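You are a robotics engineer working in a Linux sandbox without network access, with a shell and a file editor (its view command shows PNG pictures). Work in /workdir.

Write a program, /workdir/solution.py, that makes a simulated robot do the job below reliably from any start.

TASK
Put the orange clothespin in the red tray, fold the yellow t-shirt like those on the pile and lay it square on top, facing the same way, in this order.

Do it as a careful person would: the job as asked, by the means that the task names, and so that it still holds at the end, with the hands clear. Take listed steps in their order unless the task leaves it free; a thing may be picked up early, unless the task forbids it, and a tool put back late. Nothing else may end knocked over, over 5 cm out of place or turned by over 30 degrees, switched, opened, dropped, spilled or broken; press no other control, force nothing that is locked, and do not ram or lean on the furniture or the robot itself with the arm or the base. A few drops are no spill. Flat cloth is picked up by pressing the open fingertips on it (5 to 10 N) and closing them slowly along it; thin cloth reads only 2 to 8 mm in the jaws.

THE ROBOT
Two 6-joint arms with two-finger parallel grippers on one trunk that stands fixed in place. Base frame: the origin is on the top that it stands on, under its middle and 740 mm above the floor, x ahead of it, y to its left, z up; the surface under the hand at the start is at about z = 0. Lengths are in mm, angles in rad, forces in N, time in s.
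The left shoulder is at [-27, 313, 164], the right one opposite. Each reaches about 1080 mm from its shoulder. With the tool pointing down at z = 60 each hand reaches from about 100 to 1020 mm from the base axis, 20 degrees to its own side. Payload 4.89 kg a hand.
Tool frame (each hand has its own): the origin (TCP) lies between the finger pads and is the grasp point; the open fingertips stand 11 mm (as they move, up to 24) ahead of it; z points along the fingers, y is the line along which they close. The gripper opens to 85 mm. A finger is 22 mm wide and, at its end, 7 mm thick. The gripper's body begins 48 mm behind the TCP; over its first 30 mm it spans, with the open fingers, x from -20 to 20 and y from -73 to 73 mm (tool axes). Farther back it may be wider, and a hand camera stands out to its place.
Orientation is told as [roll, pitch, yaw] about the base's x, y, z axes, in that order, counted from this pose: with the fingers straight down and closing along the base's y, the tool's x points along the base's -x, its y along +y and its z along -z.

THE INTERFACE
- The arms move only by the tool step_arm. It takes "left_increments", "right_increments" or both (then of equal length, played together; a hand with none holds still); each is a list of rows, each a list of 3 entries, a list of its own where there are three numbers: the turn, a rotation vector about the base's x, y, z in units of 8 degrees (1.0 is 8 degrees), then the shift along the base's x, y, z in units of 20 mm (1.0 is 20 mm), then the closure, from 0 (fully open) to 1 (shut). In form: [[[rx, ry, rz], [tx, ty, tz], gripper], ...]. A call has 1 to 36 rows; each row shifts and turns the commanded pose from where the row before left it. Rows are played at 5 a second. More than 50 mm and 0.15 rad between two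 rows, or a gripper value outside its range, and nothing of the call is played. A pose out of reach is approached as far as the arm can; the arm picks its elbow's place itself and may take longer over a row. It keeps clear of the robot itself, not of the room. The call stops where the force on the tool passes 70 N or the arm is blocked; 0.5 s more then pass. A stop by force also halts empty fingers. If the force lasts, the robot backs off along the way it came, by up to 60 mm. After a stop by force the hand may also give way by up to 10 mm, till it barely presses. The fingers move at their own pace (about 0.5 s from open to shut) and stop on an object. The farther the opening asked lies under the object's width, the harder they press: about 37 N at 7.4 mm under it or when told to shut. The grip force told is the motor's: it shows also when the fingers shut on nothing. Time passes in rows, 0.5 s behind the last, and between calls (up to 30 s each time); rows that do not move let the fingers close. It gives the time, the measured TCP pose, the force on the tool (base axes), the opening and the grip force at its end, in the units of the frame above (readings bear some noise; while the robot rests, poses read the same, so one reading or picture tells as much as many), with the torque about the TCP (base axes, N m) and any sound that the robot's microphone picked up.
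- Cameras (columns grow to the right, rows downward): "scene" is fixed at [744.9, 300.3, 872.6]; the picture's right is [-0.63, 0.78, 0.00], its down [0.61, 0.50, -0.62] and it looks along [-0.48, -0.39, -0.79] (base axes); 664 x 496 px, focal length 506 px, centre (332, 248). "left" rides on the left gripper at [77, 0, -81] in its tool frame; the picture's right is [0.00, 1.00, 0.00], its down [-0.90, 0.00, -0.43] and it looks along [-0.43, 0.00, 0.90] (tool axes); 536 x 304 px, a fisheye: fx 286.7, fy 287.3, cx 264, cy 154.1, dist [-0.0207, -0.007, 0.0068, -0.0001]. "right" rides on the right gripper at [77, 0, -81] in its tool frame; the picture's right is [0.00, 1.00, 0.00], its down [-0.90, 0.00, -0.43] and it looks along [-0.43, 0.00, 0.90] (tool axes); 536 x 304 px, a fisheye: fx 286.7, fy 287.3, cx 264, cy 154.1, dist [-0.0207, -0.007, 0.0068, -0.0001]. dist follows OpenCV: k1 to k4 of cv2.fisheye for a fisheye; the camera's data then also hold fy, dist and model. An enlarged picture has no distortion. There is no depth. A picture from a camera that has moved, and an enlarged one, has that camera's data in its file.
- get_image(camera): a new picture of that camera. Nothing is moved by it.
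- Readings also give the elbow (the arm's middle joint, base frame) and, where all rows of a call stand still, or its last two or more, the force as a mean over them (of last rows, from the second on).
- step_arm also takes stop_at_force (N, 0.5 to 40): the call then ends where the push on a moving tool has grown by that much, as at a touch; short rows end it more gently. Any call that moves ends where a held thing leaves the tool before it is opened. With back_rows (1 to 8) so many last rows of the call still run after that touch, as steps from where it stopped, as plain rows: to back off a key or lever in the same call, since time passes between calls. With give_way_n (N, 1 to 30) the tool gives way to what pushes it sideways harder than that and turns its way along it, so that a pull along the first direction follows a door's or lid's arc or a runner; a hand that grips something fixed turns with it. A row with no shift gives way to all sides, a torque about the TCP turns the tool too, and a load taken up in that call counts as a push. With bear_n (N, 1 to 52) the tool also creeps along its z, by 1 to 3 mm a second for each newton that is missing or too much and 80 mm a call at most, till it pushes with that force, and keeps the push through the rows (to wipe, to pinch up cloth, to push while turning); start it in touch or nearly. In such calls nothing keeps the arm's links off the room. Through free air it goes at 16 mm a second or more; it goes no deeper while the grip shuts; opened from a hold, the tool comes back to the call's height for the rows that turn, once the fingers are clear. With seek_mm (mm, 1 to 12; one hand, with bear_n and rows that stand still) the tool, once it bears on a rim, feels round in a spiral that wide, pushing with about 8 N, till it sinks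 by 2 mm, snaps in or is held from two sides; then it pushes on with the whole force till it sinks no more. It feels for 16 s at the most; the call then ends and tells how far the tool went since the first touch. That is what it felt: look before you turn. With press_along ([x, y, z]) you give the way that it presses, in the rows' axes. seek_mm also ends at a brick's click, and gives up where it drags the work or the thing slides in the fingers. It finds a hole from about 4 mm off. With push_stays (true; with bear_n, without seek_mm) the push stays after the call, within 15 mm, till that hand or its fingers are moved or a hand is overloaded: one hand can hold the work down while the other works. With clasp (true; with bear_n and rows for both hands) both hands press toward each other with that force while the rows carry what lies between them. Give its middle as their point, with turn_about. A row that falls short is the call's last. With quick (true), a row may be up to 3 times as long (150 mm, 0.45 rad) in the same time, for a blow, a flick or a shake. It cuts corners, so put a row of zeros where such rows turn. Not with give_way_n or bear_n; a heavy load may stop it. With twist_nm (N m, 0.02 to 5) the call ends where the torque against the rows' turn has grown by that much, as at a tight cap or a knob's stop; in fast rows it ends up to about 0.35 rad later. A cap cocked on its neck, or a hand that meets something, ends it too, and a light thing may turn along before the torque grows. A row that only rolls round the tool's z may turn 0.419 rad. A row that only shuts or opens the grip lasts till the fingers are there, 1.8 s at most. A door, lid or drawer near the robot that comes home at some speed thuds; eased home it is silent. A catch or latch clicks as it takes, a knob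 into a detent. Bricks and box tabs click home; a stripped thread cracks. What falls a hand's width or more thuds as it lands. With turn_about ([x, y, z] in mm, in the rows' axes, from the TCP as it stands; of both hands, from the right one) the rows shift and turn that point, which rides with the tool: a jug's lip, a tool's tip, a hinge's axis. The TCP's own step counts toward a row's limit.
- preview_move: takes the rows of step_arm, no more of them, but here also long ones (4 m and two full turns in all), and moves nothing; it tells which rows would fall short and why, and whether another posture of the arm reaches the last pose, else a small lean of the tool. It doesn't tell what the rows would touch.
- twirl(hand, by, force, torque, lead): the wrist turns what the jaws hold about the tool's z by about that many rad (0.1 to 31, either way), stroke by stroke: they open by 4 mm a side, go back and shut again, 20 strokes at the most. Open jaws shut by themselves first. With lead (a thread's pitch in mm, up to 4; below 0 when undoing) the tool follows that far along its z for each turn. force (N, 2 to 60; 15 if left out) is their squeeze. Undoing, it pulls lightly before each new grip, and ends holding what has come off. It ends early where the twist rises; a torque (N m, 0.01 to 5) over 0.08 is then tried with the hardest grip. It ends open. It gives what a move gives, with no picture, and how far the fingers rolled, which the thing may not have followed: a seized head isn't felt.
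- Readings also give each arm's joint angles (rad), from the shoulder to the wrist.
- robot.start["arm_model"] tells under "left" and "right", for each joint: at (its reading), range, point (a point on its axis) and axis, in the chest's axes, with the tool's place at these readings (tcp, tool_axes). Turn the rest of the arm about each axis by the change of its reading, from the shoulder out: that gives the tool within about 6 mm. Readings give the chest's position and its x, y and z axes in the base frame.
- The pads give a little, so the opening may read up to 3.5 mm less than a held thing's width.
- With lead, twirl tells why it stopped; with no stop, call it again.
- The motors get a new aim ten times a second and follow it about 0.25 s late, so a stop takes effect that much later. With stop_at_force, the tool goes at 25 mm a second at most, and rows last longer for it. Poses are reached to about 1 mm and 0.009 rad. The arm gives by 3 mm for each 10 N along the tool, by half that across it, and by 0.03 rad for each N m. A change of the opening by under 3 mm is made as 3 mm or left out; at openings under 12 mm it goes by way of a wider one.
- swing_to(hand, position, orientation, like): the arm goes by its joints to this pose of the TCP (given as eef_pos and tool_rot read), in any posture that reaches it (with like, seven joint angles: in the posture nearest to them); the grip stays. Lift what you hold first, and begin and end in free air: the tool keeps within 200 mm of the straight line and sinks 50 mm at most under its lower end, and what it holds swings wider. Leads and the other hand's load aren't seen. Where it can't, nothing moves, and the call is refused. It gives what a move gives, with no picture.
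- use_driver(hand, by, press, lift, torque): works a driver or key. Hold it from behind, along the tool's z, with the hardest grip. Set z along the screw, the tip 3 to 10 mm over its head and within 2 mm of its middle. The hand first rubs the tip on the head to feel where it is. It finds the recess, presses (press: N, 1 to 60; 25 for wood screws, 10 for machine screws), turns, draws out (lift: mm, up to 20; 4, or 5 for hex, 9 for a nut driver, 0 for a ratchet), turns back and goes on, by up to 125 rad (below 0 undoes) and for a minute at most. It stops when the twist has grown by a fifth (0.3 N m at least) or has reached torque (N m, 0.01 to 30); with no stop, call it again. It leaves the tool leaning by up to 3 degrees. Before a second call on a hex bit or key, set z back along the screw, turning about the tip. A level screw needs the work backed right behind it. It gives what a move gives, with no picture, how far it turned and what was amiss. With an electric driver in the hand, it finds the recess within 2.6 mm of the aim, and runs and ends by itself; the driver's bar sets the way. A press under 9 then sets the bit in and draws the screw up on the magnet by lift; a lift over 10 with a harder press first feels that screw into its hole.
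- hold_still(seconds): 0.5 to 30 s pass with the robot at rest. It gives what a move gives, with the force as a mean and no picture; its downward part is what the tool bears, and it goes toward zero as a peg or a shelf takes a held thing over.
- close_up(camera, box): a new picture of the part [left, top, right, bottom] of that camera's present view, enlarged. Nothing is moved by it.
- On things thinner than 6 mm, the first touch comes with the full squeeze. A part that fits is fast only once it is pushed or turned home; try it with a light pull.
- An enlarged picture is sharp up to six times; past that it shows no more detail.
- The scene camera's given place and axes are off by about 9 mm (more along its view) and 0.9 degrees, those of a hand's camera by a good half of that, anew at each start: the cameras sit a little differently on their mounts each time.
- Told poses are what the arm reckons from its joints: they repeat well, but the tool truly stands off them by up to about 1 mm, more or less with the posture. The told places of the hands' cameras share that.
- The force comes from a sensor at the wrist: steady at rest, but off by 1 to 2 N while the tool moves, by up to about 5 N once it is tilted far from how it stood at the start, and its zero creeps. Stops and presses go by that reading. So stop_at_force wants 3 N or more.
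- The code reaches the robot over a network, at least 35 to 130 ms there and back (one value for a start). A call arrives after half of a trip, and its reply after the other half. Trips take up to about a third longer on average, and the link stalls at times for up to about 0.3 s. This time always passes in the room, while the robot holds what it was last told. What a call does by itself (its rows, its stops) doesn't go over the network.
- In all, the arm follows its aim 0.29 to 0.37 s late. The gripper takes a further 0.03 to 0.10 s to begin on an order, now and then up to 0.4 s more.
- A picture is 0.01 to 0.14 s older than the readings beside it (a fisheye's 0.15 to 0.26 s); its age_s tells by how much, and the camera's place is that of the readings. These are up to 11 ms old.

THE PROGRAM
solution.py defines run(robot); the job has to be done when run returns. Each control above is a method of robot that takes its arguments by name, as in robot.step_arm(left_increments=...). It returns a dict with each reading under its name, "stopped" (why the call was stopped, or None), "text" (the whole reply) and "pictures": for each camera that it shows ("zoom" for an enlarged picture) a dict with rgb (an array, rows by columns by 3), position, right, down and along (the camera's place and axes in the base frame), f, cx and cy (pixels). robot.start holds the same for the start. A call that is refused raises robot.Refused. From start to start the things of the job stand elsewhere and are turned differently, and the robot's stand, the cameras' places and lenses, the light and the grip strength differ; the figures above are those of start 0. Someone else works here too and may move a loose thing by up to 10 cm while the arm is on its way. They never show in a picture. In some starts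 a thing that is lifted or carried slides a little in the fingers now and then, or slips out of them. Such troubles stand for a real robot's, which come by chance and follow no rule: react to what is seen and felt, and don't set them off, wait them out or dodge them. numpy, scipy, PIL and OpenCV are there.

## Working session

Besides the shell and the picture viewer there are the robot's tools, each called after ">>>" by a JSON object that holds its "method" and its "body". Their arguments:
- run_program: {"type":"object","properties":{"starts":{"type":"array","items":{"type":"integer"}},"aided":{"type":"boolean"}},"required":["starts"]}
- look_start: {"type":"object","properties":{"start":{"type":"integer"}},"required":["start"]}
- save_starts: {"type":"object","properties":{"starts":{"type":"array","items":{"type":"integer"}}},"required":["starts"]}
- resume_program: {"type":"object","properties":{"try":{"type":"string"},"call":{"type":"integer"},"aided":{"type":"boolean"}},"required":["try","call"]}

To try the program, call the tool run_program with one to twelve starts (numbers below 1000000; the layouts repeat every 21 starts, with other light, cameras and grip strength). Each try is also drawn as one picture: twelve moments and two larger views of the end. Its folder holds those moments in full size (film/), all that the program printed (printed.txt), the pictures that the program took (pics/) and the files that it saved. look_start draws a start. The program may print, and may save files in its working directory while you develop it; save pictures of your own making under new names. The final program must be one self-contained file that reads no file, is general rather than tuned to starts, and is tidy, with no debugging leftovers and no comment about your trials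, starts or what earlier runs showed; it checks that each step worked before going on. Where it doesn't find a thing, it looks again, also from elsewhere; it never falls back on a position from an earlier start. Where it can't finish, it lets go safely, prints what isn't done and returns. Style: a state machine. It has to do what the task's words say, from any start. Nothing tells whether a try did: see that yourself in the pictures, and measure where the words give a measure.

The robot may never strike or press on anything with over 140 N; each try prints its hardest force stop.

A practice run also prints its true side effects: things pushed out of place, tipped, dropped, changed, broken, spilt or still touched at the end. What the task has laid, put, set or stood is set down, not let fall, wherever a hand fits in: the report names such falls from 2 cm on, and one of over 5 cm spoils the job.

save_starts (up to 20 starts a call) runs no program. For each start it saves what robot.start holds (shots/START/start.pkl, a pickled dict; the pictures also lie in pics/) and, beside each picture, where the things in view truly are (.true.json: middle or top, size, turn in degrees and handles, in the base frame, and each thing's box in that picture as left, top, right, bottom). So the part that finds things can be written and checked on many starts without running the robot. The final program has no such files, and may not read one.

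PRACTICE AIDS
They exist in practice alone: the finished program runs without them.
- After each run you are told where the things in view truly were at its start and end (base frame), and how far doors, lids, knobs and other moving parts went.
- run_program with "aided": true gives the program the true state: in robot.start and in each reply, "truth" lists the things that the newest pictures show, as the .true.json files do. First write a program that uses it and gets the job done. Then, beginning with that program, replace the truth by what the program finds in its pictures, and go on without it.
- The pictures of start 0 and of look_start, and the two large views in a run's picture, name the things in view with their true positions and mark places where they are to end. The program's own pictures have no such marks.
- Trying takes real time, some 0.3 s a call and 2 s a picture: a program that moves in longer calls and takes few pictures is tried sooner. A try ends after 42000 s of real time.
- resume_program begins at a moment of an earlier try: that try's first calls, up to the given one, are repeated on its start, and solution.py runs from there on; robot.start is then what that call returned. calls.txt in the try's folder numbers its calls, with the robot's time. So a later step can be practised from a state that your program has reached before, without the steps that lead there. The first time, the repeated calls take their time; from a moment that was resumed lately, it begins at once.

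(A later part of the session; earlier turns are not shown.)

View /workdir/view/a.png

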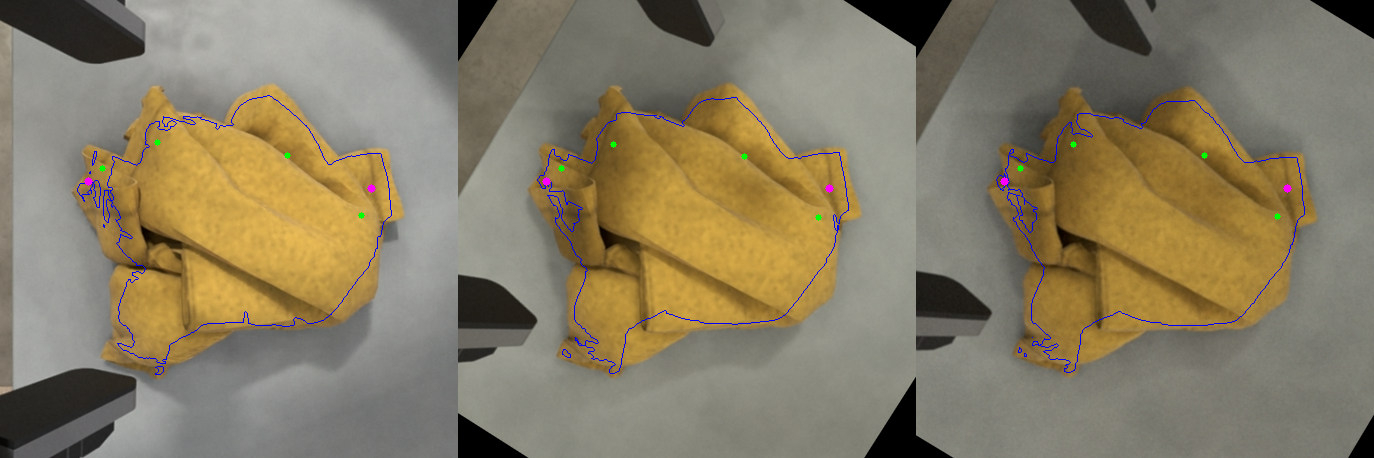

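```bash
cd /workdir; ls; ls src dev tools runs | head -120
```

```text
dev
pics
runs
shots
solution.py
src
start0
tools
view
dev:
base.py
base2.py
e1.py
e2.py
e3.py
e4.py
e5.py
e6.py
mounts.pkl
r1.py
r2.py
r3.py
r4.py
r5.py

runs:
003_start0
004_start0
004_start19
004_start4
004_start8
005_start1
005_start10
005_start11
005_start13
005_start17
005_start3
005_start5
005_start9
006_start0
006_start1
006_start10
006_start11
006_start13
006_start16
006_start17
006_start2
006_start3
006_start4
006_start5
006_start9
007_start0
007_start1
007_start10
007_start11
007_start13
007_start16
007_start17
007_start2
007_start3
007_start4
007_start5
007_start9
008_start0
009_start0
010_start0
011_start0
012_start0
012_start1
012_start10
012_start11
012_start13
012_start16
012_start17
012_start2
012_start3
012_start4
012_start5
012_start9
013_start0

src:
p0_head.py
p2_eye.py

tools:
crop.py
dry.py
geo.py
kin.py
last.py
lib.py
mont.py
stage.py
```

```bash
cd /workdir; cat src/p0_head.py src/p2_eye.py; cat tools/lib.py
```

```text
"""Clothespin into the tray, then the t-shirt folded and laid on the pile.

Lengths are in mm and angles in rad, in the robot's base frame. On the shirt, u runs from the
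neck to the hem and v across it. The left hand's camera watches the tray, the clothespin and
the pile; the right hand's camera watches the shirt.
"""
import math
from dataclasses import dataclass

import cv2
import numpy as np
from scipy.optimize import least_squares
from scipy.spatial.transform import Rotation

HANDS = ("left", "right")
SIDE = {"left": 1, "right": -1}
SHOULDER = {"left": np.array([60.0, 420.0]), "right": np.array([60.0, -420.0])}
TOOL_DOWN = np.diag([-1.0, 1.0, -1.0])
CAMERA_ON_TOOL = np.array([77.0, 0.0, -81.0])
CAMERA_PITCH = 0.4445
AHEAD, LEFTWARD = np.array([1.0, 0.0]), np.array([0.0, 1.0])


class Setback(Exception):
    """A step did not work; the job looks again and goes on from what it sees."""


# ---------------------------------------------------------------- plane geometry

def unit(v):
    return np.asarray(v, float) / np.linalg.norm(v)


def perp(v):
    return np.array([-v[1], v[0]])


def direction(a):
    return np.array([math.cos(a), math.sin(a)])


def angle(v):
    return math.atan2(v[1], v[0])


def wrap(a):
    return (a + math.pi) % (2 * math.pi) - math.pi


def distance(a, b):
    return float(np.linalg.norm(np.asarray(a)[:2] - np.asarray(b)[:2]))


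@dataclass
class Frame:
    """Axes on the table: u from the origin along `u`, v to the left of that."""
    origin: np.ndarray
    u: np.ndarray

    @property
    def v(self):
        return perp(self.u)

    def at(self, u, v=0.0):
        return self.origin + u * self.u + v * self.v

    def local(self, points):
        return (np.asarray(points) - self.origin) @ np.array([self.u, self.v]).T


# ---------------------------------------------------------------- cameras

class View:
    """An undistorted picture from a hand's camera, with the error of its mount taken out."""

    def __init__(self, picture, mount, grey=(0.0, 0.0)):
        self.picture, self.grey = picture, grey
        self.position, self.axes = self.placed(mount)
        self.centre, self.focal = np.array([picture["cx"], picture["cy"]]), picture["f"]

    def placed(self, mount):
        axes = np.array([self.picture[k] for k in ("right", "down", "along")], float).T
        return self.picture["position"] + axes @ mount[:3], axes @ Rotation.from_rotvec(mount[3:]).as_matrix()

    def sight(self, points):
        """Unit rays to these points, in the camera's axes."""
        rays = (points - self.position) @ self.axes
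        return rays / np.linalg.norm(rays, axis=-1, keepdims=True)

    def plan(self, z, frame, half, step=1.0):
        """The picture as seen straight down on the level z, `half` mm to each side of the frame."""
        ticks = np.arange(-half, half, step)
        grid = frame.origin + ticks[:, None, None] * frame.u + ticks[None, :, None] * frame.v
        rays = self.sight(np.dstack([grid, np.full(grid.shape[:2], z)]))
        pixel = (self.centre + self.focal * rays[..., :2] / np.maximum(rays[..., 2:], 1e-3)).astype(np.float32)
        rgb = np.ascontiguousarray(self.picture["rgb"])
        seen = cv2.remap(np.ones(rgb.shape[:2], np.uint8), pixel, None, cv2.INTER_NEAREST) > 0
        return Plan(cv2.remap(rgb, pixel, None, cv2.INTER_LINEAR), seen, grid, step, self.grey)


def tint(rgb):
    """ln(red / green) and ln(green / blue), which shade and brightness leave alone."""
    light = np.log(cv2.GaussianBlur(rgb.astype(np.float32), (0, 0), 1.0) + 4)
    return light[..., :2] - light[..., 1:]


def table_tint(pictures):
    """The camera's colour cast, from the grey that fills most of these pictures."""
    tints = np.vstack([tint(p["rgb"])[::4, ::4].reshape(-1, 2) for p in pictures])
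    grey = np.zeros(2)
    for width in (0.3, 0.15, 0.08):
        grey = np.median(tints[np.abs(tints - grey).max(axis=1) < width], axis=0)
    return grey


COLOURS = {  # least and most of each of the two tints
    "yellow": ((0.05, 0.50), (0.44, 2.5)),
    "orange": ((0.44, 0.36), (1.3, 2.5)),
    "red": ((0.60, -0.3), (2.5, 0.30)),
    "blue": ((-1.5, -1.0), (-0.17, -0.10)),
    "wood": ((0.10, 0.21), (0.35, 0.48)),
}


class Plan:
    """A top view: `grid` holds each pixel's place on the table."""

    def __init__(self, rgb, seen, grid, step, grey):
        self.rgb, self.seen, self.grid, self.step = rgb, seen, grid, step
        self.tint = tint(rgb) - grey

    def places(self, columns_rows):
        corner, down, right = self.grid[0, 0], self.grid[1, 0], self.grid[0, 1]
        return corner + np.asarray(columns_rows, float) @ np.array([right - corner, down - corner])

    def mask(self, colour):
        least, most = COLOURS[colour]
        hits = ((self.tint > least) & (self.tint < most)).all(axis=2) & self.seen & (self.rgb.max(axis=2) > 22)
        return cv2.morphologyEx(hits.astype(np.uint8), cv2.MORPH_OPEN, np.ones((3, 3)))

    def patches(self, mask, least_area):
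        """The outlines of the mask's patches, as places on the table, the largest first."""
        outlines = cv2.findContours(mask, cv2.RETR_EXTERNAL, cv2.CHAIN_APPROX_NONE)[0]
        outlines = sorted(outlines, key=cv2.contourArea, reverse=True)
        return [self.places(o[:, 0]) for o in outlines if cv2.contourArea(o) * self.step ** 2 > least_area]


def landmarks(view, around):
    """Features near the table top: their places, rays and descriptors."""
    level = 15.0
    plan = view.plan(level, Frame(around, AHEAD), 260, 0.8)
    grey = cv2.cvtColor(plan.rgb, cv2.COLOR_RGB2GRAY)
    grey[~plan.seen] = np.median(grey[plan.seen])
    grey = cv2.createCLAHE(3, (4, 4)).apply(cv2.GaussianBlur(grey, (0, 0), 0.9))
    inside = cv2.erode(plan.seen.astype(np.uint8), np.ones((15, 15)))
    sift = cv2.SIFT_create(2500, contrastThreshold=0.01)
    spots = {(round(k.pt[0]), round(k.pt[1])): k for k in sift.detect(grey, inside)}
    upright = [cv2.KeyPoint(*k.pt, k.size, 0, k.response, k.octave) for k in spots.values()]
    upright, descriptors = sift.compute(grey, upright)
    places = plan.places([k.pt for k in upright]).reshape(-1, 2)
    return places, view.sight(np.column_stack([places, np.full(len(places), level)])), descriptors


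def ray_gaps(first, second, rays_first, rays_second, mount):
    """By how much the rays of two views miss each other, and the heights where they meet."""
    (p, axes_p), (q, axes_q) = first.placed(mount), second.placed(mount)
    a, b = rays_first @ axes_p.T, rays_second @ axes_q.T
    normal = np.cross(a, b)
    size = np.linalg.norm(normal, axis=1) + 1e-9
    reach = np.einsum("ij,ij->i", np.cross(q - p, b), normal) / size ** 2
    return normal @ (q - p) / size, p[2] + a[:, 2] * reach


def calibrate(pictures, around):
    """The mount error (shift, turn) that makes several views of one spot agree, and how many
    features support it."""
    views = [View(p, np.zeros(6)) for p in pictures]
    marks = [landmarks(v, around) for v in views]
    pairs = []
    for i, (places, rays, descriptors) in enumerate(marks):
        for j, (other_places, other_rays, other_descriptors) in enumerate(marks[:i]):
            if min(len(places), len(other_places)) < 3:
                continue
            near = (np.linalg.norm(places[:, None] - other_places[None], axis=2) < 60).astype(np.uint8)
            found = cv2.BFMatcher().knnMatch(descriptors, other_descriptors, k=2, mask=near)
            found = [m[0] for m in found if len(m) == 2 and m[0].distance < 0.75 * m[1].distance]
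            a, b = rays[[m.queryIdx for m in found]], other_rays[[m.trainIdx for m in found]]
            gap, z = ray_gaps(views[i], views[j], a, b, np.zeros(6))
            likely = (np.abs(gap) < 30) & (z > -100) & (z < 160)
            pairs.append((views[i], views[j], a[likely], b[likely]))
    spread = np.array([4, 4, 4, 0.01, 0.01, 0.015])

    def misfit(x):
        return np.concatenate([ray_gaps(*pair, x * spread)[0] / 0.7 for pair in pairs] + [x])

    x = np.zeros(6)
    for scale in (10, 3, 1):
        x = least_squares(misfit, x, loss="cauchy", f_scale=scale).x
    return x * spread, int((np.abs(misfit(x)[:-6]) < 1.5).sum())


import sys,glob,re,json,time,pickle;sys.path.insert(0,'/workdir/tools')
from geo import load;from mont import mont
for f in sorted(glob.glob('/workdir/src/p[0-3]*.py')): exec(compile(open(f).read(),f,'exec'))
def zooms(run,s): return [load(f) for f in sorted(glob.glob(f'/workdir/runs/{run}_start{s}/pics/*zoom.png'))]
def truth(s):
    T={}
    for f in glob.glob(f'/workdir/shots/{s%21}/pics/*.true.json'):
        d=json.load(open(f))
        for t in (d if isinstance(d,list) else d.get('things',d.get('truth',[]))): T[t['name']]=t
    return T
def told(run,s,tag):
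    l=[l for l in open(f'/workdir/runs/{run}_start{s}/log.txt') if f'] {tag} own' in l]
    return [(np.array(eval(re.search(r'own (\[\[.*?\]\])',k).group(1)),float),np.array(eval(re.search(r'neck (\[.*?\])',k).group(1)),float)) for k in l]
def show(ims,cols,sc,lb=None,name='a'): cv2.imwrite(f'/workdir/view/{name}.png',mont([np.ascontiguousarray(i[:,:,::-1]) if i.ndim==3 else i for i in ims],cols,sc,lb))
def axis_hit(p): return p['position'][:2]-p['along'][:2]*p['position'][2]/p['along'][2]
```

```bash
cd /workdir; cat dev/base2.py; cat dev/e6.py; cat dev/r5.py
```

```text
import math, time
import numpy as np, cv2
from scipy.spatial.transform import Rotation
HANDS = ("left", "right")
BASE = {"left": np.array([60.0, 420.0]), "right": np.array([60.0, -420.0])}
TOOL_DOWN = np.diag([-1.0, 1.0, -1.0])
T0 = time.time()
def log(*a):
    with open("log.txt", "a") as f: print(f"[{time.time()-T0:.0f}]", *a, file=f)
def I(a): return np.round(np.array(a, float)).astype(int).tolist()
def unit(v): v = np.asarray(v, float); return v / np.linalg.norm(v)
def perp(v): return np.array([-v[1], v[0]])
def direction(a): return np.array([math.cos(a), math.sin(a)])
def angle(v): return math.atan2(v[1], v[0])
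def wrap(a): return (a + math.pi) % (2 * math.pi) - math.pi
def ahead(w): return 24 - 57.15 * (0.9947 - math.cos(math.asin(-0.103 + w / 114.3)))
def pose(xy, z, yaw, lean=(0, 0), w=0.0): return np.array([xy[0], xy[1], z, yaw, lean[0], lean[1], w], float)
def turn_of(p): return Rotation.from_rotvec([-p[5], p[4], 0]) * Rotation.from_rotvec([0, 0, p[3]])
def axes_of(p): return turn_of(p).as_matrix() @ TOOL_DOWN
def tcp_of(p): return p[:3] - ahead(p[6]) * axes_of(p)[:, 2]
def drop(p):
    A = axes_of(p); return 11 * abs(A[2, 0]) + (p[6] / 2 + 7) * abs(A[2, 1])
def on_top(p, z):
    p = p.copy(); p[2] = z + drop(p); return p
def moved(p, xy=(0, 0), z=0, w=None):
    p = p.copy(); p[:2] += xy; p[2] += z
    if w is not None: p[6] = w
    return p
def heading(h, xy):
    d = np.asarray(xy)[:2] - BASE[h]; off = math.asin(min(1, 133 / np.linalg.norm(d)))
    return angle(d) + (off if h == "left" else -off)
def yaw_for(h, xy, camera_side):
    hd = heading(h, xy); return hd + wrap(angle(-np.asarray(camera_side)) - hd)
def yaw_closing(h, xy, closing):
    hd = heading(h, xy); return hd + wrap(2 * (angle(closing) - math.pi / 2 - hd)) / 2
def view_pose(target, height, yaw, tilt=0.0):
    p = pose((0, 0), 0, yaw, (0.4445 - tilt) * direction(yaw), 85)
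    eye = np.asarray(target)[:2] - height * math.tan(tilt) * direction(yaw)
    p[:3] = np.array([*eye, height]) - axes_of(p) @ np.array([77.0, 0, -81 - ahead(85)])
    return p
class Arms:
    def __init__(s, robot):
        s.r = robot; s.last = dict(robot.start); s.truth = {}; s.take(robot.start)
        s.at = {h: s.measured(h) for h in HANDS}
    def measured(s, h):
        R = Rotation.from_euler("xyz", s.last[h + "_tool_rot"]); up = R.apply([0, 0, 1])
        lean = up[:2] / max(np.hypot(*up[:2]), 1e-9) * math.acos(np.clip(up[2], -1, 1))
        yaw = (Rotation.from_rotvec([-lean[1], lean[0], 0]).inv() * R).as_rotvec()[2]
        q = s.last[h + "_joint angles"]; guess = q[6] - q[0] if h == "left" else q[0] - q[6]
        w = s.last[h + "_grip_width"]; w = 0 if s.last[h + "_finger_force"] > 5 else min(w, 85)
        p = pose((0, 0), 0, guess + wrap(yaw - guess), lean, w)
        p[:3] = np.array(s.last[h + "_eef_pos"]) + ahead(w) * axes_of(p)[:, 2]
        return p
    def take(s, r):
        s.last.update(r)
        for t in r.get("truth", []): s.truth[t["name"]] = t
        return r
    def rows(s, paths, step, quick=False):
        at = {h: s.at[h] for h in paths}; rows = {h: [] for h in paths}
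        for k in range(len(next(iter(paths.values())))):
            n = 1
            while True:
                seg = {h: [at[h] + (paths[h][k] - at[h]) * i / n for i in range(n + 1)] for h in paths}
                new = {h: [[((turn_of(b) * turn_of(a).inv()).as_rotvec() / math.radians(8)).tolist(), ((tcp_of(b) - tcp_of(a)) / 20).tolist(), float(np.clip(1 - b[6] / 85, 0, 1))] for a, b in zip(v, v[1:])] for h, v in seg.items()}
                over = max(max(np.linalg.norm(r[0]) * math.radians(8) / (0.3 if quick else 0.145), np.linalg.norm(r[1]) * 20 / step) for v in new.values() for r in v)
                if over <= 1: break
                n = max(n + 1, math.ceil(n * over))
            for h in paths: rows[h] += new[h]; at[h] = paths[h][k]
        return rows
    def move(s, paths, step=48.0, **kw):
        paths = {h: [v] if isinstance(v, np.ndarray) else list(v) for h, v in paths.items()}
        rows = s.rows(paths, step, kw.get("quick")); n = len(next(iter(rows.values())))
        for k in range(0, n, 36):
            r = s.take(s.r.step_arm(**{h + "_increments": v[k:k + 36] for h, v in rows.items()}, **kw))
            if r["stopped"]: log("STOP", r["stopped"][:110]); break
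        for h in paths:
            m = s.measured(h); goal = paths[h][-1]
            err = np.linalg.norm(tcp_of(m) - tcp_of(goal)); ea = (turn_of(m) * turn_of(goal).inv()).magnitude()
            if r["stopped"] or err > 12 or ea > 0.1:
                if not r["stopped"]: log("SHORT", h, round(err), round(ea, 2), I(goal[:3]), [l for l in r["text"].split("\n") if "short" in l][:1])
                m[6] = goal[6]; s.at[h] = m
            else: s.at[h] = goal.copy()
        return r
    def go(s, paths):
        """fast move through free air, ending at rest"""
        paths = {h: [v] if isinstance(v, np.ndarray) else list(v) for h, v in paths.items()}
        return s.move({h: v + [v[-1]] * 3 for h, v in paths.items()}, step=95, quick=True)
    def pic(s, cam, box=None):
        r = s.take(s.r.get_image(camera=cam) if box is None else s.r.close_up(camera=cam, box=box))
        return r["pictures"]["zoom" if box is not None else cam]
    def state(s, tag=""):
        L = s.last
        log(tag, "t", L["t"], *[f"{h[0]}: p{I(s.measured(h)[:3])} F{I(L[h+'_wrist_force'])} w{L[h+'_grip_width']}" for h in HANDS])
    def tell(s, tag=""):
        y = s.truth["yellow t-shirt"]
        log(tag, "own", I(y["own_corners"]), "neck", I(y["neck"]), "open", y["lies_open"], "top", y["top_z"], "corners", I(np.array(y["corners"])[:, :2]))
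        return y
def project(c, P):
    d = np.asarray(P, float) - c["position"]
    x, y, z = d @ c["right"], d @ c["down"], d @ c["along"]
    z = np.where(z > 1, z, 1e-3)
    return np.stack([c["cx"] + c["f"] * x / z, c["cy"] + c["f"] * y / z], -1)
def yellow_points(c, z):
    hsv = cv2.cvtColor(c["rgb"], cv2.COLOR_RGB2HSV)
    m = ((hsv[..., 0] > 15) & (hsv[..., 0] < 33) & (hsv[..., 1] > 150)).astype(np.uint8)
    n, lab, st, _ = cv2.connectedComponentsWithStats(cv2.morphologyEx(m, cv2.MORPH_OPEN, np.ones((3, 3))))
    v, u = np.nonzero(lab == 1 + np.argmax(st[1:, 4]))
    d = np.outer((u - c["cx"]) / c["f"], c["right"]) + np.outer((v - c["cy"]) / c["f"], c["down"]) + c["along"]
    return (c["position"] + d * ((z - c["position"][2]) / d[:, 2:3]))[:, :2]
KEYS = {(505,-483):0, (496,-462):1, (513,-473):2, (496,-509):3, (493,-485):4, (502,-462):5, (474,-429):6, (461,-454):7, (425,-478):8, (334,-436):9, (445,-511):10, (480,-428):11}
BOX = [114, 4, 414, 304]
def seq(*ps): return {h: [p[h] for p in ps] for h in HANDS}
def two(f): return {h: f(h, s) for h, s in zip(HANDS, (1, -1))}
def jaws(inner, out, w0, yaw, H, press=2.0, slide=0.12):
    ps = []
    for w in np.linspace(w0, 0, math.ceil(w0 / 9.5) + 1):
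        pitch = min(0.4, math.asin(min(1, H / max(w, 12))))
        ps.append(on_top(pose(inner + out * (slide * (w0 - w) + w / 2 * math.cos(pitch)), 0, yaw, pitch * out, w), -press))
    return ps
def pinch(a, g, above=120):
    n = max(len(v) for v in g.values()) + 1
    a.go({h: moved(v[0], z=above) for h, v in g.items()})
    a.move({h: [moved(v[0], z=z) for z in (42, 14, 5, 0, 0)] + (v[1:] + [v[-1]] * n)[:n - 1] for h, v in g.items()}, step=42); a.state(" shut")
def survey(a, at, height, yaw, tilt=0.15):
    a.go({"left": [moved(a.at["left"], (0, 20), 90), pose((480, 380), 300, 0, w=85)], "right": [moved(a.at["right"], z=90), view_pose(at, height, yaw, tilt)]})
    return a.pic("right", BOX)
def run(robot):
    a = Arms(robot)
    y = a.truth["yellow t-shirt"]; c = np.array(y["centre"])[:2]; nk = np.array(y["neck"])[:2] - c
    V = min(KEYS.items(), key=lambda kv: np.hypot(*(c - kv[0])))[1]; LIFT, G, REL = V % 2, V // 2 % 3, V // 6; log("variant", V, "lift", LIFT, "grip", G, "release", REL)
    a.go({"left": [moved(a.at["left"], z=60), view_pose((260, 220), 560, 0)], "right": [moved(a.at["right"], z=60), view_pose((430, -330), 560, 0)]})
    for h in HANDS: a.pic(h)
    a.go({"left": [view_pose((230, 200), 470, -2.3), view_pose((60, 200), 470, -math.pi)], "right": [view_pose(c, 300, -1.6)] * 2}); a.pic("left", BOX); a.pic("right", BOX)
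    board = np.array(a.truth["laundry board"]["centre"])[:2]; T = board[0] + 635
    pile = a.truth["folded blue t-shirt"]; log(board, pile)
    a.go({"left": [view_pose((230, 200), 470, -2.3), pose((400, -50), 300, -1.57, w=62)]})
    dl = angle(nk) - math.atan2(-58, 83); ex = direction(dl); ey = perp(ex)
    A = c - 33 * ex - 98 * ey; B = c - 28 * ex + 100 * ey
    g = {"right": pose(A, 0, dl - 1.57, -0.2 * ey, 62), "left": pose(B, 0, dl - 1.57, 0.35 * ey, 62)}
    pinch(a, {h: [on_top(moved(p, w=w), -1.5) for w in (62, 47, 31, 16, 0)] for h, p in g.items()}, 130)
    y0 = -200
    def both(x, z, half): return {"left": pose((x, y0 + half), z, -1.57, (0, 0.45)), "right": pose((x, y0 - half), z, -1.57, (0, -0.45))}
    x1 = min(670, T - 45)
    a.move(seq({h: moved(a.at[h], z=60) for h in HANDS}, both(480, 400, 150), both(440, 400, 200))); a.state("up")
    a.move(seq(both(380, 390, 228), both(325, 310, 228), both(x1, 15, 228))); a.state("laid")
    a.move({h: [moved(a.at[h], w=45), moved(a.at[h], z=1, w=45), moved(a.at[h], (0, s * 30), 50, 45)] for h, s in zip(HANDS, (1, -1))})
    survey(a, np.array([x1 - 130, y0]), 560, 0); y = a.tell("S1")
    # hem lay
    own = np.array(y["own_corners"])[:, :2]; hem = sorted(own[:2], key=lambda p: -p[1]); v = unit(hem[0] - hem[1]); u = -perp(v)
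    if np.linalg.norm(hem[0] - hem[1]) < 250: log("bad S1"); return
    pinch(a, {h: jaws(p + 27 * u - s * 14 * v, -u, 42, angle(u) - math.pi / 2, 1.0) for h, p, s in zip(HANDS, hem, (1, -1))})
    half = np.linalg.norm(a.at["left"][:2] - a.at["right"][:2]) / 2 + 2; mid = (a.at["left"][:2] + a.at["right"][:2]) / 2
    def hb(c, z, phi, ln): return {h: pose(c + s * half * perp(direction(phi)), z, phi - math.pi / 2, ln * direction(phi)) for h, s in zip(HANDS, (1, -1))}
    p0 = angle(u); phi = math.radians(45); u2 = direction(phi)
    H = np.array([T - 155, 60.0 if T > 720 else 150.0]); S = H - (H @ u2 + 22) * u2
    top = np.array([330.0, mid[1]])
    if LIFT == 0: a.move(seq(hb(mid, 80, p0, 0), hb(top, 465, p0, 0.2)), step=40)
    else: a.move(seq(hb(mid + 30 * u, 100, p0, 0), hb(mid + 60 * u, 280, p0, 0), hb(top + 50 * u, 420, p0, 0), hb(top, 465, p0, 0.2)), step=40)
    a.state("hang"); a.pic("scene"); a.tell("hang")
    a.move(seq(hb(S, 465, phi, 0.5)), step=25); a.tell("turned")
    a.move(seq(hb(S + 35 * u2, 415, phi, 0.5), hb(H - 25 * u2, 35, phi, 0.25), hb(H, 13, phi, 0.2)), step=40)
    a.state("laid")
    a.move({h: [moved(a.at[h], w=30), moved(a.at[h], z=1, w=30), moved(a.at[h], 22 * u2, 40, 30)] for h in HANDS})
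    mid = H - 200 * u2
    survey(a, mid, 580, phi); y = a.tell("S2")
    own = np.array(y["own_corners"])[:, :2]; neck = np.array(y["neck"])[:2]; hc = own[:2].mean(0); u = unit(hc - neck); v = perp(u)
    log("len", np.linalg.norm(hc - neck).round(), "own uv", I((own - neck) @ np.array([u, v]).T))
    if y["lies_open"] < 0.8: log("bad S2"); return
    E = 91
    for s in (1, -1):
        own = np.array(a.truth["yellow t-shirt"]["own_corners"])[:, :2]
        if s == 1: idx = (np.argmax(own[:2] @ v), 2 + np.argmax(own[2:] @ v))
        else: idx = (1 - idx[0], 5 - idx[1])
        out = s * v
        P = (yellow_points(a.last["pictures"]["zoom"], 2) - neck) @ np.array([u, out]).T
        reach = np.percentile(P[np.abs(P[:, 0] - 105) < 11, 1], 99.7)
        pts = {"left": own[idx[0]] - 20 * u - 30 * out, "right": neck + 105 * u + (reach - 38) * out}
        pinch(a, {h: jaws(p, out, w, yaw_closing(h, p, out), H) for (h, p), w, H in zip(pts.items(), (44, 50), (1.0, 2.0))})
        paths = {}
        for h in HANDS:
            p = a.at[h][:2]; r = (p - neck) @ out - E - 3; cen = p - r * out
            paths[h] = [pose(cen + r * math.cos(t) * out, 3 + 0.88 * r * math.sin(t) + 9 * t / math.pi, a.at[h][3], a.at[h][4:6] * (1 - t / math.pi) - 0.3 * out * t / math.pi) for t in np.linspace(0, math.pi, 11)[1:]]
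        a.move(paths); a.state("folded")
        a.move({h: [moved(a.at[h], -8 * out, 2, w=26), moved(a.at[h], -9 * out, 3, w=28), moved(a.at[h], -30 * out, 15, 28), moved(a.at[h], -40 * out, 50, 28)] for h in HANDS})
        cam = survey(a, mid, 540, phi, 0.1); y = a.tell("side")
        P = (yellow_points(cam, 5) - neck) @ np.array([u, v]).T
        log("widths", [I(np.percentile(P[np.abs(P[:, 0] - k) < 10, 1], [0, 100])) for k in (40, 130, 220, 310, 380)], "u", I(np.percentile(P[:, 0], [0, 100])))
    # half fold
    own = np.array(y["own_corners"])[:, :2]; neck = np.array(y["neck"])[:2]; uh = ((own[:2] - neck) @ u).mean(); side = E - 22
    yaws = two(lambda h, s: angle(u) - s * math.pi / 2)
    pinch(a, two(lambda h, s: jaws(neck + (uh - 30) * u + s * side * v, u, 46, yaws[h], 3.0)))
    start = uh - 25; end = (55, 55, 40)[G]; r = (start - end) / 2; pts = two(lambda h, s: a.at[h][:2].copy())
    a.move(two(lambda h, s: [pose(pts[h] - r * (1 - math.cos(t)) * u, 5 + 0.85 * r * math.sin(t) + 18 * t / math.pi, yaws[h], 0.15 * s * v + (0.25 - 0.55 * t / math.pi) * u) for t in np.linspace(0, math.pi, 14)[1:]])); a.state("half")
    a.move({h: [moved(a.at[h], -6 * u, 2, w=26), moved(a.at[h], -7 * u, 3, w=28), moved(a.at[h], -25 * u, 45, 28)] for h in HANDS})
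    cam = survey(a, neck + 100 * u, 420, phi, 0.05); y = a.tell("half")
    P = (yellow_points(cam, 15) - neck) @ np.array([u, v]).T; far = np.percentile(P[:, 0], 99.7)
    hem = ((np.array(y["own_corners"])[:2, :2] - neck) @ u).mean()
    log("u", I(np.percentile(P[:, 0], [0, 100])), "v", I(np.percentile(P[:, 1], [0, 100])), "own", I((np.array(y["own_corners"])[:, :2] - neck) @ np.array([u, v]).T), "neck", I((np.array(y["neck"])[:2] - neck) @ np.array([u, v]).T))
    lo, hi = np.percentile(P[np.abs(P[:, 0] - 45) < 12, 1], [0.3, 99.7]); neck = neck + v * (lo + hi) / 2; side = (hi - lo) / 2 - 19
    # take by the collar-end corners
    IN = hem + 30; OUT = (-22, hem - 8, -22)[G]
    pinch(a, two(lambda h, s: jaws(neck + IN * u + s * side * v, -u, IN - OUT, yaws[h], (6, 4, 6)[G], 2.5, 0.15)))
    c0 = (a.at["left"][:2] + a.at["right"][:2]) / 2; half = side + 1; loop = far - (c0 - neck) @ u; log("loop", loop)
    pc = np.array(pile["centre"])[:2]; f = direction(math.radians(pile["yaw"] + 90)); f = f if f[0] > 0 else -f
    def hold(c, z, phi, rl, rr, pl, pr):
        d = direction(phi); n = perp(d)
        return {"left": pose(c + half * n, z, phi - math.pi / 2, pl * d - rl * n), "right": pose(c - half * n, z, phi + math.pi / 2, pr * d - rr * n)}
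    pu = angle(u); pf = angle(f)
    a.move(seq(hold(c0 + 30 * u, 90, pu, .05, .2, -.2, -.2), hold(c0 + 140 * u, 200, pu, .05, .33, 0, 0), hold(c0 + 150 * u, 280, pu, .05, .33, 0, 0)), step=45); a.state("lifted"); a.tell("lifted")
    def over(d, z):
        pr = max(0.75, math.asin(min(0.93, (135 - pc[0] - d * f[0]) / 266)))
        return hold(pc + d * f, z, pf, 0.42, 0.08, 0.0, pr)
    a.move(seq(hold(np.array([330.0, 130.0]), 290, pf + 0.2, .15, .3, 0, .45), over(60, 280), over(-122, loop + 85)), step=40); a.pic("scene"); a.state("over"); a.tell("over")
    dd = loop - 112
    a.move(seq(over(-120, loop + 50), over(-108, loop + 28), over(-35, 165), over(dd - 35, 112), over(dd, 74)), step=25); a.state("placed"); a.pic("scene"); a.tell("placed")
    if REL == 0: a.move({h: [moved(a.at[h], 5 * f, 3, 28), moved(a.at[h], 6 * f, 4, 30), moved(a.at[h], 45 * f, 30, 30), moved(a.at[h], 65 * f, 100, 30)] for h in HANDS}, step=30)
    else: a.move({h: [moved(a.at[h], 5 * f, 3, 28), moved(a.at[h], 6 * f, 4, 30), moved(a.at[h], 50 * f, 4, 30), moved(a.at[h], 70 * f, 30, 30), moved(a.at[h], 75 * f, 100, 30)] for h in HANDS}, step=25)
    a.go({"right": [moved(a.at["right"], (120, -120), 60), view_pose(pc + (0, 0), 260, 2.5, 0.85)], "left": [moved(a.at["left"], z=100), view_pose(pc + (120, 30), 470, -2.3)]})
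    a.go({"left": view_pose(pc, 470, -math.pi)})
    a.pic("left", [164, 54, 364, 254]); a.pic("right", [164, 54, 364, 254]); a.pic("scene"); y = a.tell("end"); a.state("end")
    F = np.array([f, perp(f)]).T
    log("in pile frame: corners", I((np.array(y["corners"])[:, :2] - pc) @ F), "neck", I((np.array(y["neck"])[:2] - pc) @ F), "hem", I((np.array(y["own_corners"])[:2, :2] - pc) @ F), "top", y["top_z"])
BOX = [114, 4, 414, 304]
def seq(*ps): return {h: [p[h] for p in ps] for h in HANDS}
def two(f): return {h: f(h, s) for h, s in zip(HANDS, (1, -1))}
JAW = [164, 100, 364, 300]
def jaws(inner, out, w0, yaw, H, press=2.0, slide=0.12):
    ps = []
    for w in np.linspace(w0, 0, math.ceil(w0 / 9.5) + 1):
        pitch = min(0.4, math.asin(min(1, H / max(w, 12))))
        ps.append(on_top(pose(inner + out * (slide * (w0 - w) + w / 2 * math.cos(pitch)), 0, yaw, pitch * out, w), -press))
    return ps
def pinch(a, g, above=120):
    n = max(len(v) for v in g.values()) + 1
    a.go({h: moved(v[0], z=above) for h, v in g.items()})
    a.move({h: [moved(v[0], z=z) for z in (42, 14, 5, 0, 0)] + (v[1:] + [v[-1]] * n)[:n - 1] for h, v in g.items()}, step=42); a.state(" shut")
def run(robot):
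    a = Arms(robot); cam = a.pic("right", BOX); y = a.tell("start")
    u = direction(math.radians(45)); v = perp(u); neck = np.array(y["neck"])[:2]
    P = (yellow_points(cam, 12) - neck) @ np.array([u, v]).T; far = np.percentile(P[:, 0], 99.7)
    lo, hi = np.percentile(P[np.abs(P[:, 0] - far + 25) < 12, 1], [0.3, 99.7]); neck = neck + v * (lo + hi) / 2; side = (hi - lo) / 2 - 22; log(far, side)
    pinch(a, two(lambda h, s: jaws(neck + (far - 34) * u + s * side * v, u, 48, angle(u) - s * math.pi / 2, 6)))
    for h in HANDS: a.pic(h, JAW)
    c0 = (a.at["left"][:2] + a.at["right"][:2]) / 2; half = side + 1
    pc = np.array([105.0, 202.0]); f = direction(math.radians(1))
    def hold(c, z, phi, k):
        d = direction(phi); n = perp(d)
        return {"left": pose(c + half * n, z, phi - math.pi / 2, k * (-.25 * d - .18 * n)), "right": pose(c - half * n, z, phi + math.pi / 2, k * (.25 * d + .03 * n))}
    pu = angle(u); pf = angle(f)
    a.move(seq(hold(c0 - 30 * u, 90, pu, 0), hold(c0 - 120 * u, 200, pu, 0), hold(c0 - 130 * u, 280, pu, 0)), step=45); a.state("lifted"); a.tell("lifted")
    def over(d, z): return hold(pc + d * f, z, pf, 1)
    a.move(seq(over(190, 280), over(135, 265)), step=40); a.pic("scene", [340, 100, 620, 420]); a.state("over"); a.tell("over")
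    a.move(seq(over(120, 245), over(-60, 95), over(-89, 76)), step=25); a.state("placed"); a.pic("scene", [400, 180, 600, 380]); a.tell("placed")
    a.move({h: [moved(a.at[h], -4 * f, 2, 28), moved(a.at[h], -6 * f, 4, 32), moved(a.at[h], -30 * f, 30, 32), moved(a.at[h], -30 * f, 100, 32)] for h in HANDS}, step=30)
    a.go({"right": [moved(a.at["right"], (220, -120), 60), view_pose(pc + (0, 0), 260, 2.5, 0.85)], "left": [moved(a.at["left"], z=100), view_pose(pc, 470, -math.pi)]})
    a.pic("left", [164, 54, 364, 254]); a.pic("scene", [400, 180, 600, 380]); y = a.tell("end"); a.state("end")
    F = np.array([f, perp(f)]).T
    log("in pile frame: corners", I((np.array(y["corners"])[:, :2] - pc) @ F), "neck", I((np.array(y["neck"])[:2] - pc) @ F), "hem", I((np.array(y["own_corners"])[:2, :2] - pc) @ F), "top", y["top_z"])
```

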